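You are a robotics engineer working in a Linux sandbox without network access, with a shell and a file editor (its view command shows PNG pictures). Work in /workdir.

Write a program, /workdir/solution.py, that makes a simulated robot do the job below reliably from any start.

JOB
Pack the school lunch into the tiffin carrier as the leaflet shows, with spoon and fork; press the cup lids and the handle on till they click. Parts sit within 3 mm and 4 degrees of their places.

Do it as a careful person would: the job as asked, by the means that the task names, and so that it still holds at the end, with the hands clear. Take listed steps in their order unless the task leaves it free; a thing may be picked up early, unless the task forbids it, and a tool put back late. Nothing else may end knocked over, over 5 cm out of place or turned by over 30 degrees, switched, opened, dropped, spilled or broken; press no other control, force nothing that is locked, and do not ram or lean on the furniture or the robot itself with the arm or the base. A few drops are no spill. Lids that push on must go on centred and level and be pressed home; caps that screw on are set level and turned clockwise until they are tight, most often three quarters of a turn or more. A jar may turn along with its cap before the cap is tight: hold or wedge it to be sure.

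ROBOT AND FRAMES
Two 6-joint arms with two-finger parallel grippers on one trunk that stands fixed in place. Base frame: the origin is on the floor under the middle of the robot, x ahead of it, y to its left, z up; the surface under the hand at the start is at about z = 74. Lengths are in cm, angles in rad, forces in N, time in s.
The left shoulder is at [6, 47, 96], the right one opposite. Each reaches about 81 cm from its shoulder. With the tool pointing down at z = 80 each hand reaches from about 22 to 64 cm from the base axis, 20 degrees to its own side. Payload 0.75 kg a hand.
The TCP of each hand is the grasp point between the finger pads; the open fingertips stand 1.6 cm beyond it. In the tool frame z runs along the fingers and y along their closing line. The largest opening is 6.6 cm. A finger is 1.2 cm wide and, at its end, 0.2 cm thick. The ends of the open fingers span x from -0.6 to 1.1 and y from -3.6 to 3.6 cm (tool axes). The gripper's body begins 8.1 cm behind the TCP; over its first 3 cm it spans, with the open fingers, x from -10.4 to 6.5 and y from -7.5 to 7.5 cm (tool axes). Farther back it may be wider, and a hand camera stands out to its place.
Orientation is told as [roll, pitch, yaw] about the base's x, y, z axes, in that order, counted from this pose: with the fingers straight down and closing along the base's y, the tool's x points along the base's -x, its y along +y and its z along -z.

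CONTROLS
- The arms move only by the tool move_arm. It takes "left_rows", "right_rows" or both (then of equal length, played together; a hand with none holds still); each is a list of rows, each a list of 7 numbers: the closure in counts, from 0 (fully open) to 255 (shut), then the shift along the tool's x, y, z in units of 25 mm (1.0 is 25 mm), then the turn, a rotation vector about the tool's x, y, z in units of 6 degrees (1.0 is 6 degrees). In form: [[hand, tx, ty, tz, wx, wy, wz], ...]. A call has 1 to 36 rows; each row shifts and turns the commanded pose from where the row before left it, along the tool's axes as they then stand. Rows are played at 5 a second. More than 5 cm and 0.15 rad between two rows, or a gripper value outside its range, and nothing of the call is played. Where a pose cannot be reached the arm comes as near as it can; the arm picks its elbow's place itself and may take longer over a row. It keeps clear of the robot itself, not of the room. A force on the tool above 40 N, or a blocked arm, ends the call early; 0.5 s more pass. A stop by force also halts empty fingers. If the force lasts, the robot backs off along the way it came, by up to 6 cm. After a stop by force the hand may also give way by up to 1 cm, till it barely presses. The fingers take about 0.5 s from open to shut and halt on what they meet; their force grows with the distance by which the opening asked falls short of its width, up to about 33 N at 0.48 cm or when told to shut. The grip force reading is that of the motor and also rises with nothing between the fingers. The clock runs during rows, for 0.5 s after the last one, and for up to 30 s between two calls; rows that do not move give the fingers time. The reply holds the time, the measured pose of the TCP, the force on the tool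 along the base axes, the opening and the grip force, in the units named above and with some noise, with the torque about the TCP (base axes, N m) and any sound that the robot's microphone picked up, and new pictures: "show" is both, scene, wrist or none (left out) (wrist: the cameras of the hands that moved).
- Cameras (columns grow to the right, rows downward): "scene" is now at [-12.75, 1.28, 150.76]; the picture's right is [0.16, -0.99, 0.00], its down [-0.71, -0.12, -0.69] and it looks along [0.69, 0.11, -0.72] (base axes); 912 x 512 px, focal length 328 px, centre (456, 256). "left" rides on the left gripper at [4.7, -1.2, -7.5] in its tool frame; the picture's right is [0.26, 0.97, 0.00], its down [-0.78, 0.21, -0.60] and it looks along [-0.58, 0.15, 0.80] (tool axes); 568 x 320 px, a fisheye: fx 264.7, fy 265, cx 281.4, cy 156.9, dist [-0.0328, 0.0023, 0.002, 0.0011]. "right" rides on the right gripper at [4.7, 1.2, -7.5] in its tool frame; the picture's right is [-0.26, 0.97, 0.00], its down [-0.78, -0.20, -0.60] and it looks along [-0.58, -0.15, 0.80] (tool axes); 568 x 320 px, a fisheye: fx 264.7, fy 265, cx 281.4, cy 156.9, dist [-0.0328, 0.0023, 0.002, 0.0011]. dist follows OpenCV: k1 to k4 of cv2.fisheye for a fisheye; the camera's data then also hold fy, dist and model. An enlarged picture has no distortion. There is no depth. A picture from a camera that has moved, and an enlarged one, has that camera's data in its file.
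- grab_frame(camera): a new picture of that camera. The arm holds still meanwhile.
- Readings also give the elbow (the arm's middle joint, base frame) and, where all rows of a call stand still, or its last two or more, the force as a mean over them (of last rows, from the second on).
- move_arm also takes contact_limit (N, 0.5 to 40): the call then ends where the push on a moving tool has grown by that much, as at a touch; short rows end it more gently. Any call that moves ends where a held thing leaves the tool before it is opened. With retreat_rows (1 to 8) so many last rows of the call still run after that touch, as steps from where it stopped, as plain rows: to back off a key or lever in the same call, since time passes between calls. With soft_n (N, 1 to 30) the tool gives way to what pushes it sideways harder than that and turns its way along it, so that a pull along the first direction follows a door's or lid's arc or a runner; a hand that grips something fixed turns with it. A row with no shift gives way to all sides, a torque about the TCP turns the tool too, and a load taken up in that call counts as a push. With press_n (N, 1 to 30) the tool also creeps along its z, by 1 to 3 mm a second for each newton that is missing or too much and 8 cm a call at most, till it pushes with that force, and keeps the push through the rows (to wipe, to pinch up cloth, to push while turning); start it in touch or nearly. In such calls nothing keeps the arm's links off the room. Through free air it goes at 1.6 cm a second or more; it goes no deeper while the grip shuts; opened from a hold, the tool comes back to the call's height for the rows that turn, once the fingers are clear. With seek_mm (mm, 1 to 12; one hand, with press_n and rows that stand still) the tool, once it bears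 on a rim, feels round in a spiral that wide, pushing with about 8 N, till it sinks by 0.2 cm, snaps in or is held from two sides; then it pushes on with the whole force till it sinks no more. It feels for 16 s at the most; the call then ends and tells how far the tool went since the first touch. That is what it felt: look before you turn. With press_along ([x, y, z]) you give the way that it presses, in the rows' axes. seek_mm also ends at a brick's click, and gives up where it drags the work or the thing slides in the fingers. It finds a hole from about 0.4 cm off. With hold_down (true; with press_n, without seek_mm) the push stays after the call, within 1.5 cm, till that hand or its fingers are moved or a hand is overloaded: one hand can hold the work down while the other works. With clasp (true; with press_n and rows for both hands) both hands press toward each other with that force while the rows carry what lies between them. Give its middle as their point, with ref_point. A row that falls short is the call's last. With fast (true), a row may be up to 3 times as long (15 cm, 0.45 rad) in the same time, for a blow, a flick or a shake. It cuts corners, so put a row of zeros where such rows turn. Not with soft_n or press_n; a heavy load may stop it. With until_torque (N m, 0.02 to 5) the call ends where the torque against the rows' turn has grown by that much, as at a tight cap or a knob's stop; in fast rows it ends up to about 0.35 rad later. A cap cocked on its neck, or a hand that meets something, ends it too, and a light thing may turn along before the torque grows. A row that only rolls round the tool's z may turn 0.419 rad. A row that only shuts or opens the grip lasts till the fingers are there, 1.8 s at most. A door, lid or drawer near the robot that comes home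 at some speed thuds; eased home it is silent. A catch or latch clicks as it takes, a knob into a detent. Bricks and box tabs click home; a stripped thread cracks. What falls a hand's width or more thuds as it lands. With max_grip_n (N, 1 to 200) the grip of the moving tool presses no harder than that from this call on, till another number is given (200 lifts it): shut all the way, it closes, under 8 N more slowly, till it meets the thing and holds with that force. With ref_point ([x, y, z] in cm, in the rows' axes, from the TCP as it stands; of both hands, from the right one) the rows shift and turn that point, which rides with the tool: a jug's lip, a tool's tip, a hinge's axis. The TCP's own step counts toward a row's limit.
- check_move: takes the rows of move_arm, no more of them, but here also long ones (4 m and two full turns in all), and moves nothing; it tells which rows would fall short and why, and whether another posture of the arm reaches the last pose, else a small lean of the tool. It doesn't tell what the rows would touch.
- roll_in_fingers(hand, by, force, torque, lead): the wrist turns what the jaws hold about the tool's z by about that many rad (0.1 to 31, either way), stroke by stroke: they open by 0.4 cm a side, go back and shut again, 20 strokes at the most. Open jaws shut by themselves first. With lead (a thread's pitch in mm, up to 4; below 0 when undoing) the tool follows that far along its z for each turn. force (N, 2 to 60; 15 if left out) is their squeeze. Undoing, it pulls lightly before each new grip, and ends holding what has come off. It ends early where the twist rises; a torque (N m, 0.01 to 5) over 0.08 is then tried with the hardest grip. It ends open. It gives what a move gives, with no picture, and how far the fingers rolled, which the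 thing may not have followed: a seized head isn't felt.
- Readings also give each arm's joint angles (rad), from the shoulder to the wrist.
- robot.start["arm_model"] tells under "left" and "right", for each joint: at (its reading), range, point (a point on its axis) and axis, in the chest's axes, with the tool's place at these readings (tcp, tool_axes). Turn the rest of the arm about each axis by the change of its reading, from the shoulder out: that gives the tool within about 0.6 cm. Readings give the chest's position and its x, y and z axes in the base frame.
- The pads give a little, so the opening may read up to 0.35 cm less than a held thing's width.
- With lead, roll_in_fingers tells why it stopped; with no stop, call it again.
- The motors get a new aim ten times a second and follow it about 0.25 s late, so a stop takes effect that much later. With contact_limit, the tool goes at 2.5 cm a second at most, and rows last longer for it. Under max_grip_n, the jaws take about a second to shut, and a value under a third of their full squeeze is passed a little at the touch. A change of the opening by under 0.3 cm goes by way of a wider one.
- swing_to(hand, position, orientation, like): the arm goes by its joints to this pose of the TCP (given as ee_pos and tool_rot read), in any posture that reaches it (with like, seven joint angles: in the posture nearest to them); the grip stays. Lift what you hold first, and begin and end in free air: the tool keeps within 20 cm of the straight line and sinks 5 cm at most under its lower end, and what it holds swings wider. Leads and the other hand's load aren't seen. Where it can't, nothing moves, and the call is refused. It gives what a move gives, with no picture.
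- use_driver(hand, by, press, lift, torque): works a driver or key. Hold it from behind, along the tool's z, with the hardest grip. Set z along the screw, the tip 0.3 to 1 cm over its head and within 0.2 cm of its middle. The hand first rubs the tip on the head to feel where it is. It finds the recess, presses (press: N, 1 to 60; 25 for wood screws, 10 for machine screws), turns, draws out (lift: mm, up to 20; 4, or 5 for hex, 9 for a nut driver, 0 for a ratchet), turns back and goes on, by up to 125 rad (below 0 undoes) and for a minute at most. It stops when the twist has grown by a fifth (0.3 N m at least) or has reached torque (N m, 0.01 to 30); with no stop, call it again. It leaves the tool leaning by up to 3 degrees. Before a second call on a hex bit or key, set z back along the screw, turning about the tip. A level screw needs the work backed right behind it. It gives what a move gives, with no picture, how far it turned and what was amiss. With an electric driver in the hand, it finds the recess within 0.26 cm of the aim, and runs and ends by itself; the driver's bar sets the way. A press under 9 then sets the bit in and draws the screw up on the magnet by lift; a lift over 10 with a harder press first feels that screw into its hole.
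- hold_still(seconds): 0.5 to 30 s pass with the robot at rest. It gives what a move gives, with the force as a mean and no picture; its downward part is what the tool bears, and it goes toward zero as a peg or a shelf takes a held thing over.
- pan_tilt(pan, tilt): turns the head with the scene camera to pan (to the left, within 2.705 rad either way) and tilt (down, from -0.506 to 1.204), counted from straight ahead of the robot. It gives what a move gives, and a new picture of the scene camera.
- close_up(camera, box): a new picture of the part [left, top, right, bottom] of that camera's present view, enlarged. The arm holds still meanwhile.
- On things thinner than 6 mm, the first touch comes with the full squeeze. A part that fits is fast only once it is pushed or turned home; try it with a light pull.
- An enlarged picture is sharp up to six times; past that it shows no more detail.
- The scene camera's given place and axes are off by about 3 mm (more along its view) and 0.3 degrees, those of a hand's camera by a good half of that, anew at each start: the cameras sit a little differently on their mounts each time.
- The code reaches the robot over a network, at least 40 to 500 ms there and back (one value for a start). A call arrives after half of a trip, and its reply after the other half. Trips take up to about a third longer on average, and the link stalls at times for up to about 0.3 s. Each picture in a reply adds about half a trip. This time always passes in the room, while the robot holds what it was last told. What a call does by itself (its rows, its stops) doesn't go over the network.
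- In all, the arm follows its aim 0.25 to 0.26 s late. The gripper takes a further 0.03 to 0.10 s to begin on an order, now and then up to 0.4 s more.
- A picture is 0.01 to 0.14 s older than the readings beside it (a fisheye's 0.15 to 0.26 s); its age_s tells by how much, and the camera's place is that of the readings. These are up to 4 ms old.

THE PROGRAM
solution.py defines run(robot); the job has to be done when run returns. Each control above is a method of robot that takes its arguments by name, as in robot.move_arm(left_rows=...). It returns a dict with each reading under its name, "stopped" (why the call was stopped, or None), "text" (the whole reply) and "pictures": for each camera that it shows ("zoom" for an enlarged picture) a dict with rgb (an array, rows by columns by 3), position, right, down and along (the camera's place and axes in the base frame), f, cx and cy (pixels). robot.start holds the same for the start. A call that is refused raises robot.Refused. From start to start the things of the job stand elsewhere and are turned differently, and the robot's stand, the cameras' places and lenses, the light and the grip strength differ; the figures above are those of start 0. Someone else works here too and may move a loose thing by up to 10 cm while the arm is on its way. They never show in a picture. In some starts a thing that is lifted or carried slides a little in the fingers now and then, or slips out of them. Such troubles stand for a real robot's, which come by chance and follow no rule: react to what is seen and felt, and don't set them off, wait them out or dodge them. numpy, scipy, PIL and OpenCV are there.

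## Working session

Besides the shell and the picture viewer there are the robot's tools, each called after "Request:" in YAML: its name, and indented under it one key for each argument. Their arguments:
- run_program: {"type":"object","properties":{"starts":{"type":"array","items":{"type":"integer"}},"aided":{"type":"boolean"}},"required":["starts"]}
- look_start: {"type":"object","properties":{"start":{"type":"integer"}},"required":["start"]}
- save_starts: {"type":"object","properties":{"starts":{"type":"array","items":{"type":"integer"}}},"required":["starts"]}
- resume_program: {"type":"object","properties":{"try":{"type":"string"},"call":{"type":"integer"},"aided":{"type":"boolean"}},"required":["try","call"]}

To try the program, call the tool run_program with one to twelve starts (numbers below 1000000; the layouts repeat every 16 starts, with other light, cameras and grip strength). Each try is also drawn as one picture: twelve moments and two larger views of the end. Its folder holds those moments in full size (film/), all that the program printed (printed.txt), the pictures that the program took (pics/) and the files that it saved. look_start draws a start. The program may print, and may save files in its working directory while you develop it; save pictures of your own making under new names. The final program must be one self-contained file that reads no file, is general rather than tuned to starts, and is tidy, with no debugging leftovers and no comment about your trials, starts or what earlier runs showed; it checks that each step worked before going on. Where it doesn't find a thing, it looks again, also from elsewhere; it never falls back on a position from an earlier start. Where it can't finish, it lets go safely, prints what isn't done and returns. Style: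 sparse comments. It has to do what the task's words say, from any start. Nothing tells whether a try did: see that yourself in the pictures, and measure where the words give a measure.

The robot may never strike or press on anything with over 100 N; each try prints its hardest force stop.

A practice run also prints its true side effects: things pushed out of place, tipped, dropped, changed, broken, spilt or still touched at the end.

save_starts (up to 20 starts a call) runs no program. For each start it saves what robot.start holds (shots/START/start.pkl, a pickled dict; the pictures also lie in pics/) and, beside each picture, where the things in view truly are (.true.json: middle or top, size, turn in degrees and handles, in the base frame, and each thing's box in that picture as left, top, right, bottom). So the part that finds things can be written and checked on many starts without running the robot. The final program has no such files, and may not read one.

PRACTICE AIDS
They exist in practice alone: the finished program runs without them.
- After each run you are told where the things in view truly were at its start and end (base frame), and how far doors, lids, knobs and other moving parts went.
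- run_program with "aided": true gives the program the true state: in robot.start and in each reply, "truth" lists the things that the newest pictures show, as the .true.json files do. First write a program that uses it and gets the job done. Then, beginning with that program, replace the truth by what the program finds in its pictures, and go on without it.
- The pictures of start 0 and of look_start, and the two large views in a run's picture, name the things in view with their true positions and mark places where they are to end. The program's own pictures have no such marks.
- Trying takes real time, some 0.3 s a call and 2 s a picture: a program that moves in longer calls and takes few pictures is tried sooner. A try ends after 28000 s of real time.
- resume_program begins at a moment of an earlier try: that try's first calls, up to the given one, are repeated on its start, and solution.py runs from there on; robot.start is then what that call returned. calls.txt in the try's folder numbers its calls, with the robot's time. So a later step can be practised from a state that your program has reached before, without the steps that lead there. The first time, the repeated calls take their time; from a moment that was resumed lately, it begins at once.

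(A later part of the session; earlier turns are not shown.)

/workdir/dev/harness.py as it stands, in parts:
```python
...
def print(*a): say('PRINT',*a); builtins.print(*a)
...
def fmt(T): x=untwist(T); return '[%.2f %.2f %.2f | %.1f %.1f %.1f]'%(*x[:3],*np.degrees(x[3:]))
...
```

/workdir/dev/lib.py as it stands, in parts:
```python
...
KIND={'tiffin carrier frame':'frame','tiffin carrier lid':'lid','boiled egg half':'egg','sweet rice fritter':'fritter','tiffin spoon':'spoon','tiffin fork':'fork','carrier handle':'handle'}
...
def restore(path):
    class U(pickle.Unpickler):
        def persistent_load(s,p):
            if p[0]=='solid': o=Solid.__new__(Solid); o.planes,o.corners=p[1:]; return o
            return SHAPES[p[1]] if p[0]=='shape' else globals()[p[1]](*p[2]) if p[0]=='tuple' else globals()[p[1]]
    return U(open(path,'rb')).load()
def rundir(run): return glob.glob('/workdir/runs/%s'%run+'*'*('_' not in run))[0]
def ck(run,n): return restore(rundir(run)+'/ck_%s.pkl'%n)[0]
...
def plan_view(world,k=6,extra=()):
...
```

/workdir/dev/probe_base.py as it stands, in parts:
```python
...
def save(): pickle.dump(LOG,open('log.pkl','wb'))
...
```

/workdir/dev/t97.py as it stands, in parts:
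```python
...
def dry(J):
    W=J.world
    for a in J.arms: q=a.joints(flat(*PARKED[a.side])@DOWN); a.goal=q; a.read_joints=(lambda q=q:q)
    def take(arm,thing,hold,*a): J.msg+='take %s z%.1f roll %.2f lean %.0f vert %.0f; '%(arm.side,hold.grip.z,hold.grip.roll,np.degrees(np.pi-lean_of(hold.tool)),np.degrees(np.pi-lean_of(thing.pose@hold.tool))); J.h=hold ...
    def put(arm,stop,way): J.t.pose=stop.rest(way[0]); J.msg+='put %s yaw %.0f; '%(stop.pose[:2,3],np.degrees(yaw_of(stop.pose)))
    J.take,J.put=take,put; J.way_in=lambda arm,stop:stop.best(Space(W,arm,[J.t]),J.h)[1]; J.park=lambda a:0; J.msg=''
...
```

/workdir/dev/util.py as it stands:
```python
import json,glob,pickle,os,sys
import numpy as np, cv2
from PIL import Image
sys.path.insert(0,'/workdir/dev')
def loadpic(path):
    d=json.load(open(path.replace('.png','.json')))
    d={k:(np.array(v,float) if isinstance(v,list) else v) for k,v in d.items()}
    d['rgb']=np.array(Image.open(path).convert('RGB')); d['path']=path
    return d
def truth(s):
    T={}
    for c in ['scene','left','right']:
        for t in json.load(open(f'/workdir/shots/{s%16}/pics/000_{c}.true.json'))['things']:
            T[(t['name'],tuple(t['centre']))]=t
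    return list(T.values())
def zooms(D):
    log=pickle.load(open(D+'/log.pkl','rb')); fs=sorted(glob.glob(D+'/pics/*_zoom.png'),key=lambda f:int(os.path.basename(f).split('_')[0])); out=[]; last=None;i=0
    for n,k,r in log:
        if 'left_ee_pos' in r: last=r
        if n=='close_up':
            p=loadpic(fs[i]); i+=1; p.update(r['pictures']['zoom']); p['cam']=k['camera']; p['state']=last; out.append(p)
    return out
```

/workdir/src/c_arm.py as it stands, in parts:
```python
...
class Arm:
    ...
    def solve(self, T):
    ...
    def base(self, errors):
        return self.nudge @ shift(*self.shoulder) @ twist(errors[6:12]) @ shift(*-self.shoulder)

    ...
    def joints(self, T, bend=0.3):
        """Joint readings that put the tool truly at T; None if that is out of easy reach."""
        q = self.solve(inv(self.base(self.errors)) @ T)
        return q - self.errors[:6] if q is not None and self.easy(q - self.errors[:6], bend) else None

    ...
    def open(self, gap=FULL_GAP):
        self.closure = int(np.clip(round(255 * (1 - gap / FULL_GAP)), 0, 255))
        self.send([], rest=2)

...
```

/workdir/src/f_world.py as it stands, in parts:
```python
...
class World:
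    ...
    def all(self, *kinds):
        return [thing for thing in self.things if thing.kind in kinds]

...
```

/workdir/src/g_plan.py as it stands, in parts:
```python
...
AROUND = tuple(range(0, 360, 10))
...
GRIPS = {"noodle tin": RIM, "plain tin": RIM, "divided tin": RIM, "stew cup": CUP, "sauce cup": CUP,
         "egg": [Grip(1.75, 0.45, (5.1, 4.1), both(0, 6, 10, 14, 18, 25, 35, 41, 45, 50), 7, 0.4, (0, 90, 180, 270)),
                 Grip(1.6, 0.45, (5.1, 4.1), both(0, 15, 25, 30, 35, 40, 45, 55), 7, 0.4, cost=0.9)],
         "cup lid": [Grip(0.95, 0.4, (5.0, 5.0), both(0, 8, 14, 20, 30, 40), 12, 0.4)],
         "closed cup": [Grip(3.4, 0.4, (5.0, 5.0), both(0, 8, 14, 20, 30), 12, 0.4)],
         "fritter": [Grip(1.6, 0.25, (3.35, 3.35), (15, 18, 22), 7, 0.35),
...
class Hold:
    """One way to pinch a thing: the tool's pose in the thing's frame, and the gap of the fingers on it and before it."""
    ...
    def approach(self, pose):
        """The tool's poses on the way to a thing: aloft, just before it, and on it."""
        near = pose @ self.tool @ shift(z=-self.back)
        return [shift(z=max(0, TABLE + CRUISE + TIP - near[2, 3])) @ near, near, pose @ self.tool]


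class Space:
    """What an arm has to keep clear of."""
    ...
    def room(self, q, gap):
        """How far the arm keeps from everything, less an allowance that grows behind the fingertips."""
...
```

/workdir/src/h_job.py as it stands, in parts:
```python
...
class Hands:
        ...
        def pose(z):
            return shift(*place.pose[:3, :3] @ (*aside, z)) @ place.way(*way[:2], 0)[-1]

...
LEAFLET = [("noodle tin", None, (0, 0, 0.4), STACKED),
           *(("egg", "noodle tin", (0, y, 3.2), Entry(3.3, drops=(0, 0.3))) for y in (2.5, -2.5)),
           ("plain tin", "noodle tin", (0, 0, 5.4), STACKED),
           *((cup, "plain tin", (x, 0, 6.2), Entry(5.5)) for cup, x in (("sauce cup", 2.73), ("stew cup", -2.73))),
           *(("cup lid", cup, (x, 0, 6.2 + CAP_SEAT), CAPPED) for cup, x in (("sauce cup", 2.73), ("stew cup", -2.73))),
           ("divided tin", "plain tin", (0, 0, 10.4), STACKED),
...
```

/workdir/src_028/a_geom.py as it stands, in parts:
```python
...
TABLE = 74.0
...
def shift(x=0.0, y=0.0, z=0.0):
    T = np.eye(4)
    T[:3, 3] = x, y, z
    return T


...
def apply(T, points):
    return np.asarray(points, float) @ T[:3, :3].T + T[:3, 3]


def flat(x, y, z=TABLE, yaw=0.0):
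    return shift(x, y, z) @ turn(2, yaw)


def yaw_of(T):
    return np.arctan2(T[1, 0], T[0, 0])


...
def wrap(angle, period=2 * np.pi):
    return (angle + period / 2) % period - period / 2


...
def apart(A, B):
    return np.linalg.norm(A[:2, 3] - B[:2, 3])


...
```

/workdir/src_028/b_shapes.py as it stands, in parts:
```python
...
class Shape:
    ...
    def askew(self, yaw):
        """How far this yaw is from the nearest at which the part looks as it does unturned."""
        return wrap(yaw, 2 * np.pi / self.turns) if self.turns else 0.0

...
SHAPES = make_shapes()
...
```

```bash
cd /workdir/dev; cat > verdict.py <<'E'
# true errors of every part, as last seen after it was placed
from lib import *
def verdict(run):
    last={}; fs=sorted(glob.glob(rundir(run)+'/f*.pkl'))
    for f in fs:
        T=restore(f)['truth']; F=[t for t in T if 'frame' in t['name']]
        if not F: continue
        d=restore(f); mine=[t for t in d['things'] if t.kind=='frame'][0]; F=F[0]; y0=yaw_of(mine.pose); y=y0+wrap(np.radians(F['yaw'])-y0,np.pi); Q=inv(flat(*F['centre'][:2],TABLE,y))
        for t in T:
            k=KIND.get(t['name'],t['name']); p=apply(Q,t['centre'])
            c=[(np.hypot(*(p[:2]-o[:2])),i) for i,(kk,_,o,_) in enumerate(LEAFLET) if kk==k and abs(t['foot_top_z'][0]-TABLE-o[2])<.5]
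            if c and min(c)[0]<1.2:
                dd,i=min(c); last[i]=(dd,np.degrees(SHAPES[k].askew(np.radians(t['yaw'])-y)),t['tilt'],t['foot_top_z'][0]-TABLE-LEAFLET[i][2][2])
    print(run,' '.join('%s %.2f%s%s%s%s'%(LEAFLET[i][0][:3],v[0],'/y%.0f'%v[1]*(abs(v[1])>1.6),'/t%.0f'%v[2]*(v[2]>1),'/z%.1f'%v[3]*(abs(v[3])>.15),'!!'*bool(v[0]>.3 or max(abs(v[1]),v[2])>4)) for i,v in sorted(last.items())),'missing',[LEAFLET[i][0] for i in range(17) if i not in last and LEAFLET[i][0]!='cup lid'],'snaps',open(rundir(run)+'/log.txt').read().count('snap'))
for r in sys.argv[1:]: verdict(r)
E
export OMP_NUM_THREADS=1 OPENBLAS_NUM_THREADS=1; python3 verdict.py $(cd ../runs; ls -d 028_* 029_*); python3 audit.py $(cd ../runs; ls -d 029_*) | cut -c1-200; tail -12 ../runs/029_start73/log.txt | cut -c1-250;  grep FIND ../runs/029_start73/log.txt
```

```text
029_start64
029_start67
  54-58 handle moved [ 3.1 -5.6  0. ] yaw -14 to [43.7, 17.5, 76.4] during TAKE left egg [31.18 30.3  74.  ] lean 6 w 5.
029_start68
029_start71
029_start73
029_start74
029_start75
  46-55 egg moved [ 0.2 -0.6 -6.4] yaw 2 to [34.3, 22.4, 75.0] during TAKE left noodle tin [63.24 39.83 74.  ] lean
 487 1071.8 PLACED fritter True try 1
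 487 1071.8 TRUTH frame [55.9, 23.3, 83.8] yaw -88.0 tilt 0.0 mine [55.53 23.44] -88.4 | divided tin [-0.11 -0.2 ] z[10.4 16. ] yaw -179 tilt 0 | fritter [ 2.02 -2.27] z[11.2 14.1] yaw 92 tilt 0 | fritter [-2.33  2.08] z[11.2 14.1] yaw -58 tilt 0 | f
 487 1071.8 CHECKPOINT 487 done 13 cpu 403 05:06 MB 489
 488 1094.0 TAKE right lid [60.02 -9.78 74.  ] lean 30 w 2.6/4.4
 492 1100.9   fit f0492 cam [0.08 0.06 0.02 | -0.0 0.1 0.0] lid 0.07/220 [-0.02 -0.17 -0.00 | -0.0 0.0 -0.0]
 492 1100.9 FIND lid True [60.02 -9.78 74.  ] -> [65.26 -3.38 74.03]
 492 1100.9 PRINT Trying again: something has been moved.
 493 1115.4 TRUTH frame [55.9, 23.3, 83.8] yaw -88.0 tilt 0.0 mine [55.73 23.47] -87.9 | divided tin [-0.11 -0.2 ] z[10.4 16. ] yaw -179 tilt 0 | fritter [ 2.02 -2.27] z[11.2 14.1] yaw 92 tilt 0 | fritter [-2.33  2.08] z[11.2 14.1] yaw -58 tilt 0 | f
 493 1115.4 CHECKPOINT 493 done 13 cpu 428 05:08 MB 489
 493 1115.4 PRINT Stopping: the lid is out of reach
 493 1115.4 PRINT left: ['lid', 'handle', 'spoon', 'fork']
 494 1115.4 TRUTH frame [55.9, 23.3, 83.8] yaw -88.0 tilt 0.0 mine [55.73 23.47] -87.9 | divided tin [-0.11 -0.2 ] z[10.4 16. ] yaw -179 tilt 0 | fritter [ 2.02 -2.27] z[11.2 14.1] yaw 92 tilt 0 | fritter [-2.33  2.08] z[11.2 14.1] yaw -58 tilt 0 | f
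 492 1100.9 FIND lid True [60.02 -9.78 74.  ] -> [65.26 -3.38 74.03]Traceback (most recent call last):
  File "/workdir/dev/verdict.py", line 15, in <module>
    for r in sys.argv[1:]: verdict(r)
                           ~~~~~~~^^^
  File "/workdir/dev/verdict.py", line 14, in verdict
    print(run,' '.join('%s %.2f%s%s%s%s'%(LEAFLET[i][0][:3],v[0],'/y%.0f'%v[1]*(abs(v[1])>1.6),'/t%.0f'%v[2]*(v[2]>1),'/z%.1f'%v[3]*(abs(v[3])>.15),'!!'*bool(v[0]>.3 or max(abs(v[1]),v[2])>4)) for i,v in sorted(last.items())),'missing',[LEAFLET[i][0] for i in range(17) if i not in last and LEAFLET[i][0]!='cup lid'],'snaps',open(rundir(run)+'/log.txt').read().count('snap'))
              ~~~~~~~~^^^^^^^^^^^^^^^^^^^^^^^^^^^^^^^^^^^^^^^^^^^^^^^^^^^^^^^^^^^^^^^^^^^^^^^^^^^^^^^^^^^^^^^^^^^^^^^^^^^^^^^^^^^^^^^^^^^^^^^^^^^^^^^^^^^^^^^^^^^^^^^^^^^^^^^^^^^^^^^^^^^^^^^^^^^^^^^^^^^^^^^^^^^^^^^^^^^^^^^^^^^
  File "/workdir/dev/verdict.py", line 14, in <genexpr>
    print(run,' '.join('%s %.2f%s%s%s%s'%(LEAFLET[i][0][:3],v[0],'/y%.0f'%v[1]*(abs(v[1])>1.6),'/t%.0f'%v[2]*(v[2]>1),'/z%.1f'%v[3]*(abs(v[3])>.15),'!!'*bool(v[0]>.3 or max(abs(v[1]),v[2])>4)) for i,v in sorted(last.items())),'missing',[LEAFLET[i][0] for i in range(17) if i not in last and LEAFLET[i][0]!='cup lid'],'snaps',open(rundir(run)+'/log.txt').read().count('snap'))
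                                                                 ~~~~~~~~~~~~~^^~~~~~~~~~~~~~~
TypeError: can't multiply sequence by non-int of type 'numpy.bool'
```

```bash
cd /workdir/dev; sed -i "s/\*(abs(v\[1\])>1.6)/*bool(abs(v[1])>1.6)/; s/\*(v\[2\]>1)/*bool(v[2]>1)/; s/\*(abs(v\[3\])>.15)/*bool(abs(v[3])>.15)/" verdict.py
export OMP_NUM_THREADS=1 OPENBLAS_NUM_THREADS=1; python3 verdict.py $(cd ../runs; ls -d 028_* 029_*); cat > t102.py <<'E'
from t97 import *
J=ck('029_start73',493); W=J.world; t=W.all('lid')[0]; dry(J)
im=plan_view(W); Image.fromarray(im).save('/workdir/pics/a.png')
for a in J.arms:
  S=Space(W,a,[t]); print(a.side,apart(t.pose,shift(*a.shoulder)))
  for lean in (0,15,30,40,50,55,60,65):
    best=[]
    for sg in (1,-1):
      for ang in AROUND:
          h=Hold(GRIPS['lid'][0],lean*sg,ang,.55); A=h.approach(t.pose)+[shift(z=6.5)@t.pose@h.tool]
          qs=[a.joints(T,.12) for T in A]
          if all(q is not None for q in qs): best.append((round(float(min(S.room(q,h.wide) for q in qs)),2),round(min(q[2]-a.crook for q in qs),2),sg,ang))
    print(lean,sorted(best)[::-1][:4])
E
python3 t102.py; ls ../runs/029_start73/film | tail -3
```

```text
028_start49 noo 0.00 egg 0.00 egg 0.00 pla 0.10 sau 0.12 ste 0.10 div 0.10/y2 fri 0.08 fri 0.03 fri 0.11 fri 0.11 lid 0.00 han 0.00 spo 0.30/t3 for 0.14 missing [] snaps 3
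028_start50 noo 0.10 egg 0.14 egg 0.10 pla 0.20 sau 0.20 ste 0.24 div 0.20/y-2 fri 0.25 fri 0.23 fri 0.20 fri 0.18 lid 0.22 han 0.00 spo 0.22/t2 missing ['fork'] snaps 3
028_start53 noo 0.10 egg 0.11/y-2 egg 0.03 pla 0.10 sau 0.22 ste 0.21 div 0.10 fri 0.04 fri 0.13 fri 0.13 fri 0.08 lid 0.10 han 0.00 missing ['spoon', 'fork'] snaps 3
028_start54 noo 0.14 egg 0.13 egg 0.10 pla 0.14 sau 0.13 ste 0.16 div 0.14/y2 fri 0.15 fri 0.05 fri 0.11 fri 0.11 lid 0.10 han 0.00 spo 0.12/t2 for 0.25/t3 missing [] snaps 3
028_start56 noo 0.10 egg 0.12 egg 0.14 pla 0.10 sau 0.07 ste 0.26 div 0.10 fri 0.16 fri 0.09 fri 0.12 fri 0.04 lid 0.14 han 0.00 spo 0.07 missing ['fork'] snaps 3
028_start61 noo 0.10 egg 0.26 egg 0.14 pla 0.14 sau 0.09 ste 0.16 div 0.14 fri 0.10 fri 0.09 fri 0.13 fri 0.12 lid 0.10 han 0.00 spo 0.21 missing ['fork'] snaps 3
029_start64 noo 0.00 egg 0.10 egg 0.10 pla 0.00 sau 0.12 ste 0.25 div 0.00 fri 0.14 fri 0.03 fri 0.08 fri 0.08 lid 0.10 han 0.00 spo 0.14 for 0.20/t3 missing [] snaps 3
029_start67 noo 0.10 egg 0.10 egg 0.10 pla 0.14 sau 0.12 ste 0.21 div 0.22 fri 0.03 fri 0.14 fri 0.12 fri 0.11 lid 0.10 han 0.00 spo 0.22/t2 for 0.10 missing [] snaps 3
029_start68 noo 0.10 egg 0.19/y2 egg 0.01 pla 0.00 sau 0.26 ste 0.22 div 0.10 fri 0.20 fri 0.05 fri 0.12 fri 0.05 lid 0.00 han 0.00 spo 0.17 for 0.07 missing [] snaps 3
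029_start71 noo 0.00 egg 0.04 egg 0.11 pla 0.00 sau 0.09 ste 0.15 div 0.14 fri 0.19 fri 0.06 fri 0.05 fri 0.05 lid 0.20 han 0.00 spo 0.10 for 0.17/t2 missing [] snaps 3
029_start73 noo 0.00 egg 0.10 egg 0.09 pla 0.14 sau 0.10 ste 0.13 div 0.22 fri 0.19 fri 0.18 fri 0.18 fri 0.05 missing ['lid', 'handle', 'spoon', 'fork'] snaps 2
029_start74 noo 0.10 egg 0.04 egg 0.19 pla 0.10 sau 0.06 ste 0.18 div 0.10 fri 0.23 fri 0.09 fri 0.12 fri 0.05 lid 0.00 han 0.00 spo 0.13 for 0.29/t3 missing [] snaps 3
029_start75 noo 0.14 egg 0.10 egg 0.19/y-2 pla 0.10 sau 0.23 ste 0.13 div 0.20/y2 fri 0.40!! fri 0.11 fri 0.15 fri 0.19 lid 0.32!! han 0.00 spo 0.17/t2 for 0.12 missing [] snaps 3
left 77.7561224026788
0 []
15 []
30 []
40 []
50 []
55 []
60 []
65 []
right 73.55562746387926
0 []
15 []
30 []
40 []
50 []
55 [(1.48, np.float64(0.66), -1, 40), (1.48, np.float64(0.65), -1, 30), (-1.36, np.float64(0.68), 1, 210)]
60 []
65 []
09_680s.png
10_890s.png
11_1119s.png
```

View /workdir/runs/029_start73/f0492.jpg

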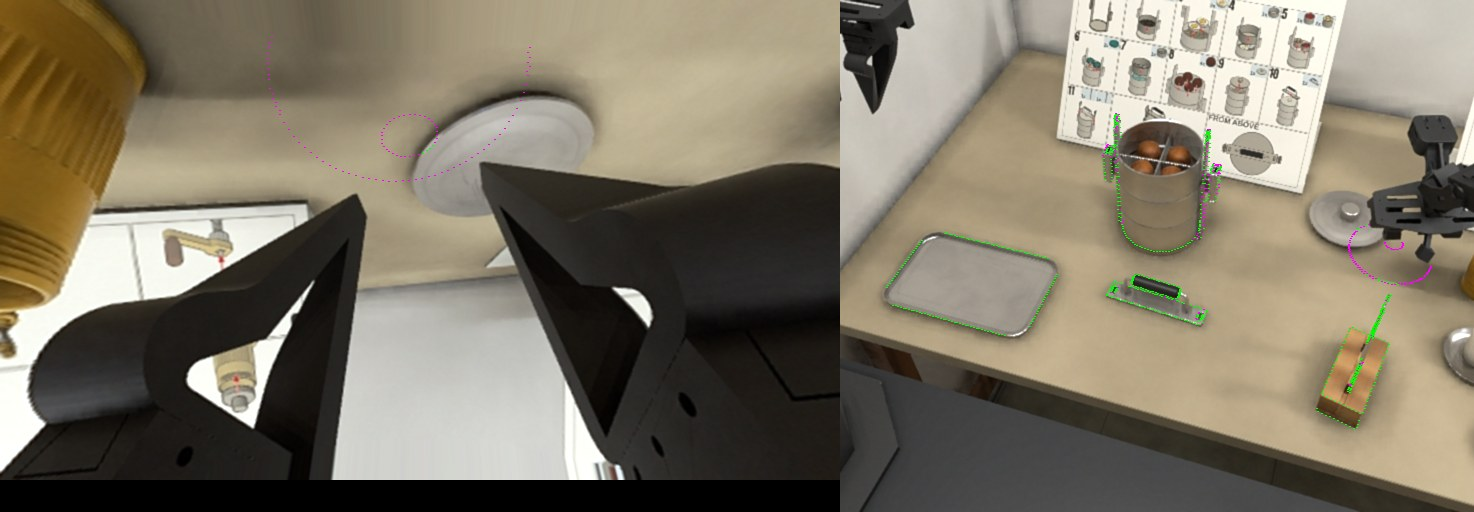

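```bash
cd /workdir/dev; cat > t103.py <<'E'
from t97 import *
J=ck('029_start73',493); W=J.world; t=W.all('lid')[0]; dry(J); a=J.right
print(a.limits.T, a.errors, fmt(a.nudge), a.shoulder)
for lean in (30,35,40,45,50,55,60,65):
    h=Hold(GRIPS['lid'][0],-lean,30,.55); A=h.approach(t.pose)+[shift(z=6.5)@t.pose@h.tool]
    print(lean,[a.solve(inv(a.base(a.errors))@T) for T in A])
E
export OMP_NUM_THREADS=1 OPENBLAS_NUM_THREADS=1; python3 t103.py
```

```text
[[-3.05 -1.82  0.03 -3.05 -1.83 -3.05]
 [ 3.05  1.22  3.11  3.05  2.2   3.05]] [ 0.01 -0.01  0.01 -0.01  0.    0.02 -0.29 -0.08  0.14 -0.01  0.01  0.    0.11 -0.1  -0.05 -0.01  0.    0.  ] [0.00 0.00 0.00 | 0.0 0.0 0.0] [  6.03 -47.    96.02]
30 [None, None, None, None]
35 [array([ 0.66,  1.23,  0.4 , -0.1 ,  0.9 ,  0.17]), array([ 0.66,  1.26,  0.41, -0.1 ,  0.86,  0.18]), None, None]
40 [array([ 0.66,  1.09,  0.71, -0.15,  0.64,  0.23]), array([ 0.66,  1.13,  0.71, -0.16,  0.6 ,  0.24]), None, None]
45 [array([ 0.67,  1.02,  0.89, -0.23,  0.45,  0.31]), array([ 0.67,  1.07,  0.88, -0.25,  0.41,  0.33]), array([ 0.66,  1.25,  0.59, -0.19,  0.52,  0.27]), array([ 0.66,  1.13,  0.62, -0.17,  0.61,  0.24])]
50 [array([ 0.67,  0.98,  1.02, -0.4 ,  0.29,  0.48]), array([ 0.67,  1.04,  1.01, -0.47,  0.25,  0.55]), array([ 0.66,  1.2 ,  0.75, -0.33,  0.34,  0.4 ]), array([ 0.66,  1.07,  0.79, -0.26,  0.42,  0.33])]
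55 [array([ 0.67,  0.96,  1.11, -0.87,  0.16,  0.95]), array([ 0.67,  1.03,  1.1 , -1.14,  0.13,  1.23]), array([ 0.67,  1.17,  0.85, -0.66,  0.19,  0.73]), array([ 0.67,  1.04,  0.9 , -0.46,  0.27,  0.53])]
60 [array([ 0.68,  0.95,  1.19, -1.93,  0.14,  2.01]), array([ 0.68,  1.03,  1.16, -2.22,  0.17,  2.3 ]), array([ 0.67,  1.17,  0.93, -1.59,  0.13,  1.67]), array([ 0.67,  1.02,  0.99, -1.  ,  0.15,  1.07])]
65 [array([ 0.68,  0.95,  1.25, -2.52,  0.24,  2.6 ]), array([ 0.68,  1.04,  1.21, -2.62,  0.29,  2.71]), array([ 0.67,  1.17,  0.98, -2.4 ,  0.2 ,  2.47]), array([ 0.67,  1.02,  1.05, -2.04,  0.15,  2.11])]
```

```bash
cd /workdir; ls; wc -l src/*.py; ls runs | tail -20; ls dev | tail -30
```

```text
build.py
dev
mont.py
pics
runs
shots
solution.py
src
src_025
src_027
src_028
start0
    99 src/a_geom.py
   287 src/b_shapes.py
   279 src/c_arm.py
   283 src/d_vision.py
   220 src/e_find.py
   193 src/f_world.py
   333 src/g_plan.py
   573 src/h_job.py
  2267 total
026_start29
027_start33
027_start34
027_start35
027_start38
027_start40
027_start45
028_start49
028_start50
028_start53
028_start54
028_start56
028_start61
029_start64
029_start67
029_start68
029_start71
029_start73
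029_start74
029_start75
t69.py
t7.py
t70.py
t71.py
t72.py
t8.py
t80.py
t81.py
t82.py
t83.py
t84.py
t85.py
t86.py
t87.py
t88.py
t89.py
t9.py
t90.py
t91.py
t92.py
t93.py
t94.py
t95.py
t96.py
t97.py
t98.py
t99.py
util.py
verdict.py
vis0.py
```

```bash
cd /workdir; cat src/c_arm.py
```

```text
# ---------------------------------------------------------------- arms

DEAD_BAND = np.array([4.0, 12.5, 6.5, 1.5, 1.5, 5.0]) * 1e-3
GIVE = np.array([6.0, 2.05, 2.3, 10.0, 9.3, 10.0]) * 1e-5
STICK = np.array([1.3, 2.0, 3.0, 1.0, 1.0, 1.5]) * 1e-3


class Link:
    """The robot, with its newest readings, and whether something has clicked."""

    def __init__(self, robot):
        self.robot = robot
        self.now = robot.start
        self.clicked = False

    def call(self, name, **arguments):
        try:
            reply = getattr(self.robot, name)(**arguments)
        except self.robot.Refused as why:
            raise Trouble(f"{name} was refused: {why}")
        if "left_ee_pos" in reply:
            self.now = reply
        self.clicked |= bool(re.search("click|snap", str(reply.get("heard"))))
        return reply


class Arm:
    # The likely size of an arm's errors: joint zeros, base shift and tilt, camera shift and turn.
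    spread = np.r_[0.04, 0.02, 0.02, 0.07, 0.07, 0.07, 1.2, 1.2, 0.6, 0.004, 0.004, 1e-5, [0.17] * 3, [0.003] * 3]
    likely = 0

    def __init__(self, link, side):
        self.link, self.side = link, side
        self.sign = 1 if side == "right" else -1
        model = link.now["arm_model"][side]
        points = np.array(model["point"])
        self.shoulder = points[1] + link.now["chest position"]
        self.upper = np.linalg.norm(points[3] - points[1])
        self.fore = np.linalg.norm(points[5] - points[3])
        self.hand = np.linalg.norm(model["tcp"] - points[5])
        reach = points[3] - points[1]
        self.crook = np.arccos(reach[2] / self.upper) - model["at"][1]
        self.limits = np.delete(model["range"], 2, 0)
        self.mount = inv(self.read_pose()) @ camera_pose(link.now["pictures"][side])
        self.errors = np.zeros(len(self.spread))
        self.nudge = np.eye(4)
        self.gain = None
        self.aim = self.read_pose()
        self.aim_known = False
        self.slack = np.zeros(6)
        self.bias = np.array([0, -0.0025, 0.001, 0, 0, 0])
        self.band = DEAD_BAND.copy()
        self.goal = self.read_joints()
        self.closure = 0
        self.load = None
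        self.grip = None
        self.hold = None
        self.way_out = []
        self.push = 0.0
        self.push_point = (0, 0, TIP)

    def reading(self, name):
        return self.link.now[f"{self.side}_{name}"]

    @property
    def gap(self):
        return self.reading("finger_gap")

    def read_pose(self):
        T = shift(*self.reading("ee_pos"))
        T[:3, :3] = Rotation.from_euler("xyz", self.reading("tool_rot")).as_matrix()
        return T @ DOWN

    def read_joints(self):
        q = np.delete(self.reading("joint angles"), 2)
        fine = self.solve(self.read_pose())
        return fine if fine is not None and np.abs(fine - q).max() < 0.02 else q

    def chain(self, q):
        """Elbow, wrist and tool frames for these joint angles."""
        s = self.sign
        elbow = shift(*self.shoulder) @ turn(2, s * q[0]) @ turn(1, q[1] + self.crook) @ shift(z=self.upper)
        wrist = elbow @ turn(1, q[2] - self.crook) @ shift(z=self.fore) @ turn(2, s * q[3])
        return elbow, wrist, wrist @ turn(1, q[4]) @ turn(2, s * q[5]) @ shift(z=self.hand)

    def solve(self, T):
        w = T[:3, 3] - T[:3, 2] * self.hand - self.shoulder
        cos = (w @ w - self.upper ** 2 - self.fore ** 2) / (2 * self.upper * self.fore)
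        if abs(cos) >= 1:
            return None
        bend, waist = np.arccos(cos), np.arctan2(w[1], w[0])
        rise = np.arctan2(np.hypot(w[0], w[1]), w[2]) - np.arctan2(self.fore * np.sin(bend), self.upper + self.fore * cos)
        M = (turn(2, waist) @ turn(1, rise + bend)).T @ T
        return np.array([self.sign * waist, rise - self.crook, bend + self.crook, self.sign * np.arctan2(M[1, 2], M[0, 2]),
                         np.arccos(np.clip(M[2, 2], -1, 1)), self.sign * np.arctan2(M[2, 1], -M[2, 0])])

    def base(self, errors):
        return self.nudge @ shift(*self.shoulder) @ twist(errors[6:12]) @ shift(*-self.shoulder)

    def pose(self, q=None, errors=None):
        """Where the tool truly is."""
        q = self.read_joints() if q is None else q
        errors = self.errors if errors is None else errors
        return self.base(errors) @ self.chain(q + errors[:6])[2]

    def eye(self, errors=None):
        return self.mount @ twist((self.errors if errors is None else errors)[12:])

    def camera(self, q, errors):
        return self.pose(q, errors) @ self.eye(errors)

    def solid(self, gap=None, pieces=None):
        return hand_solid(self.sign, round(self.gap if gap is None else gap, 1), pieces)

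    def body(self):
        """The solids that make up the arm, and their poses."""
        q = self.read_joints()
        elbow, wrist, _ = (self.base(self.errors) @ T for T in self.chain(q + self.errors[:6]))
        return [(UPPER_ARM, elbow), (FOREARM, wrist), (self.solid(), self.pose(q))]

    def joints(self, T, bend=0.3):
        """Joint readings that put the tool truly at T; None if that is out of easy reach."""
        q = self.solve(inv(self.base(self.errors)) @ T)
        return q - self.errors[:6] if q is not None and self.easy(q - self.errors[:6], bend) else None

    def easy(self, q, bend=0.3):
        """Whether the elbow has at least this bend, and the other joints keep from their limits to match."""
        inside = (np.abs(q - self.limits.mean(1)) < np.ptp(self.limits, axis=1) / 2 - bend / 4).all()
        return inside and q[2] - self.crook > bend and 0.7 * bend < q[4] < 2.2 - bend / 2 and abs(q[3]) < 2.2 - bend

    def reaching(self, T, point=(0, 0, TIP), bend=0.12):
        """The tool's pose T; at the end of the arm's reach, it leans a little about a point of the tool."""
        pivot = shift(*apply(T, point))
        axis = unit(np.cross(pivot[:3, 3] - self.shoulder, UP))
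        for lean in np.arange(0, 0.12, 0.01):
            leaning = pivot @ twist(np.r_[0, 0, 0, lean * axis]) @ inv(pivot) @ T
            if self.joints(leaning, bend) is not None:
                return leaning
        raise Trouble(f"the {self.side} arm can't reach where it should go")

    def carrying(self, pose):
        """The tool's pose that has the load at this pose."""
        return self.reaching(pose @ inv(self.grip), self.grip[:3, 3], 0.3)

    def levers(self, q, point=(0, 0, 0)):
        """How each joint moves and turns a point of the tool (6 x 6), and the arm's frames."""
        elbow, wrist, tool = frames = self.chain(q)
        pitch = wrist[:3, 1]
        axes = np.array([UP * self.sign, elbow[:3, 1], elbow[:3, 1], wrist[:3, 2] * self.sign, pitch, tool[:3, 2] * self.sign])
        arms = apply(tool, point) - [self.shoulder, self.shoulder, elbow[:3, 3], *[wrist[:3, 3]] * 3]
        return np.vstack([np.cross(axes, arms).T, axes.T]), frames

    def sag(self, q):
        """How far the joints give way under the arm's weight, its load and the push that it is to give."""
        moves, (elbow, wrist, _) = self.levers(q, (-0.7, 0, -10))
        upper, fore = np.hypot(*(elbow[:2, 3] - self.shoulder[:2])), np.hypot(*(wrist[:2, 3] - elbow[:2, 3]))
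        torque = -9.8 * moves[2] + [0, 12.7 * upper * np.sign(q[1] + self.crook) + 4.8 * fore, 4.8 * fore, 0, 0, 0]
        if self.load:
            torque -= self.load.shape.weight * self.levers(q, self.grip[:3, 3])[0][2]
        if self.push:
            torque += self.push * self.levers(q, self.push_point)[0][2]
        return GIVE * torque

    def send(self, poses, rest=1, **options):
        aims = [self.aim]
        for T in poses:
            aims += between(aims[-1], T, 4.8, 0.145)
        aims += aims[-1:] * rest
        for i in range(0, len(aims) - 1, 36):
            part = aims[i:i + 37]
            steps = [untwist(inv(A) @ B) / np.repeat([2.5, np.radians(6)], 3) for A, B in zip(part, part[1:])]
            reply = self.link.call("move_arm", **{f"{self.side}_rows": [[self.closure, *map(float, x)] for x in steps]}, **options)
            self.aim = part[-1]
            why = reply["stopped"] or "out of reach" in reply["text"] and "out of reach"
            if why:
                self.forget_aim()
                raise (Slipped if re.search("slip|left the|leaves", why) else Trouble)(f"the {self.side} arm was stopped: {why}")

    def forget_aim(self):
        self.goal = self.read_joints()
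        self.slack[:] = 0
        self.aim = self.chain(self.goal - self.sag(self.goal))[2]
        self.aim_known = False

    def command(self, q):
        """The pose to ask for so that the joints come to rest at q, in spite of sag and friction."""
        self.slack = np.clip(self.slack + (q - self.goal) / 0.001, -1, 1)
        self.goal = q
        return self.chain(q - self.sag(q) + self.bias + self.slack * self.band)[2]

    def learn(self, driven):
        """Updates sag and friction from where the joints that were driven through free air came to rest."""
        short = np.clip(self.goal - self.read_joints(), -0.008, 0.008) * driven * (np.abs(self.slack) > 0.9)
        self.bias += short * [0.1, 0.4, 0.3, 0.03, 0.05, 0.03]
        self.band = np.clip(self.band + short * self.slack * [0.15, 0.15, 0.15, 0.03, 0.03, 0.05], DEAD_BAND / 2, DEAD_BAND * 2)

    def follow(self, path, speed=3.0, free=True):
        """Plays a path of joint angles, at about `speed` cm a row, with an easy start and end."""
        self.goal = self.read_joints()
        path = np.array([self.goal, *path])
        tools = [self.chain(q)[2] for q in path]
        steps = np.array([untwist(inv(A) @ B) for A, B in zip(tools, tools[1:])])
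        cost = np.max([np.linalg.norm(steps[:, :3], axis=1) / speed,
                       np.linalg.norm(steps[:, 3:], axis=1) / np.minimum(0.11, 0.05 * speed),
                       np.abs(np.diff(path, axis=0)).max(1) / 0.15], axis=0)
        along = np.r_[0, np.cumsum(cost + 1e-6)]
        n = int(along[-1] + (1.5 if along[-1] > 1 else 0)) + 1
        pace = np.minimum(np.minimum(np.arange(n), np.arange(n)[::-1]) * 0.45 + 0.4, 1)
        marks = np.cumsum(pace) / pace.sum() * along[-1]
        knots = np.column_stack([np.interp(marks, along, column) for column in path.T])
        self.send([self.command(q) for q in knots], rest=2)
        if free:
            if np.linalg.norm(self.miss(self.pose(path[-1]))[:3]) > 1.4:
                self.goal, self.aim_known = self.read_joints(), False
                raise Trouble(f"the {self.side} arm is held up by something")
            self.learn(np.abs(path[-1] - path[0]) > 0.004)

    def move(self, T, speed=1.5, free=True):
        path = [self.joints(self.reaching(P, bend=0.08), 0.08) for P in between(self.pose(), T)]
        if np.abs(np.diff([self.read_joints(), *path], axis=0)).max() > 0.6:
            raise Trouble("a straight move is out of reach")
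        self.follow(path, speed, free)

    def miss(self, T, point=(0, 0, 0)):
        now = self.pose()
        return np.r_[apply(T, point) - apply(now, point), untwist(T @ inv(now))[3:]]

    def settle(self, T, point=(0, 0, 0), close=0.09, height=0.15, lean=0.02, yaw=0.02, tries=6):
        """Corrects by the readings till the tool's `point` is where T has it; joints that stick are moved only at need."""
        room = np.array([close, close, height, lean, lean, yaw])
        for attempt in range(tries + 1):
            miss = self.miss(T, point) / room
            if max(np.hypot(*miss[:2]), *np.abs(miss[2:])) < 1:
                return True
            if attempt == tries:
                return False
            q = self.read_joints()
            moves = self.levers(q + self.errors[:6], point)[0] / room[:, None]
            choices = []
            for used in itertools.product((False, True), repeat=6):
                part = moves * used
                step = np.linalg.solve(part.T @ part + np.eye(6), part.T @ miss)
                cost = np.sum((miss - part @ step) ** 2) + np.sum((part * STICK) ** 2)
                choices.append((cost + (0 if any(used) else 1e9), used, step))
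            _, used, step = min(choices, key=lambda choice: choice[0])
            self.slack, self.goal = np.where(used, np.sign(step), self.slack / 2), q + step
            self.send([self.command(self.goal)])
            self.learn(used)

    def anchor(self):
        """In free air: gives the arm a known aim again."""
        if not self.aim_known:
            self.swing(self.goal)

    def swing(self, q):
        self.goal = q
        self.slack[:] = 0
        self.aim = self.chain(q - self.sag(q))[2]
        rpy = Rotation.from_matrix((self.aim @ DOWN)[:3, :3]).as_euler("xyz")
        self.link.call("swing_to", hand=self.side, position=self.aim[:3, 3].tolist(), orientation=rpy.tolist(),
                       like=np.insert(q, 2, 0).tolist())
        self.aim_known = True

    def open(self, gap=FULL_GAP):
        self.closure = int(np.clip(round(255 * (1 - gap / FULL_GAP)), 0, 255))
        self.send([], rest=2)

    def shut(self, force):
        self.closure = 255
        self.send([], rest=4, max_grip_n=force)


def camera_pose(picture):
    u, _, v = np.linalg.svd(np.column_stack([picture[k] for k in ("right", "down", "along")]))
    T = shift(*picture["position"])
    T[:3, :3] = u @ v
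    return T
```

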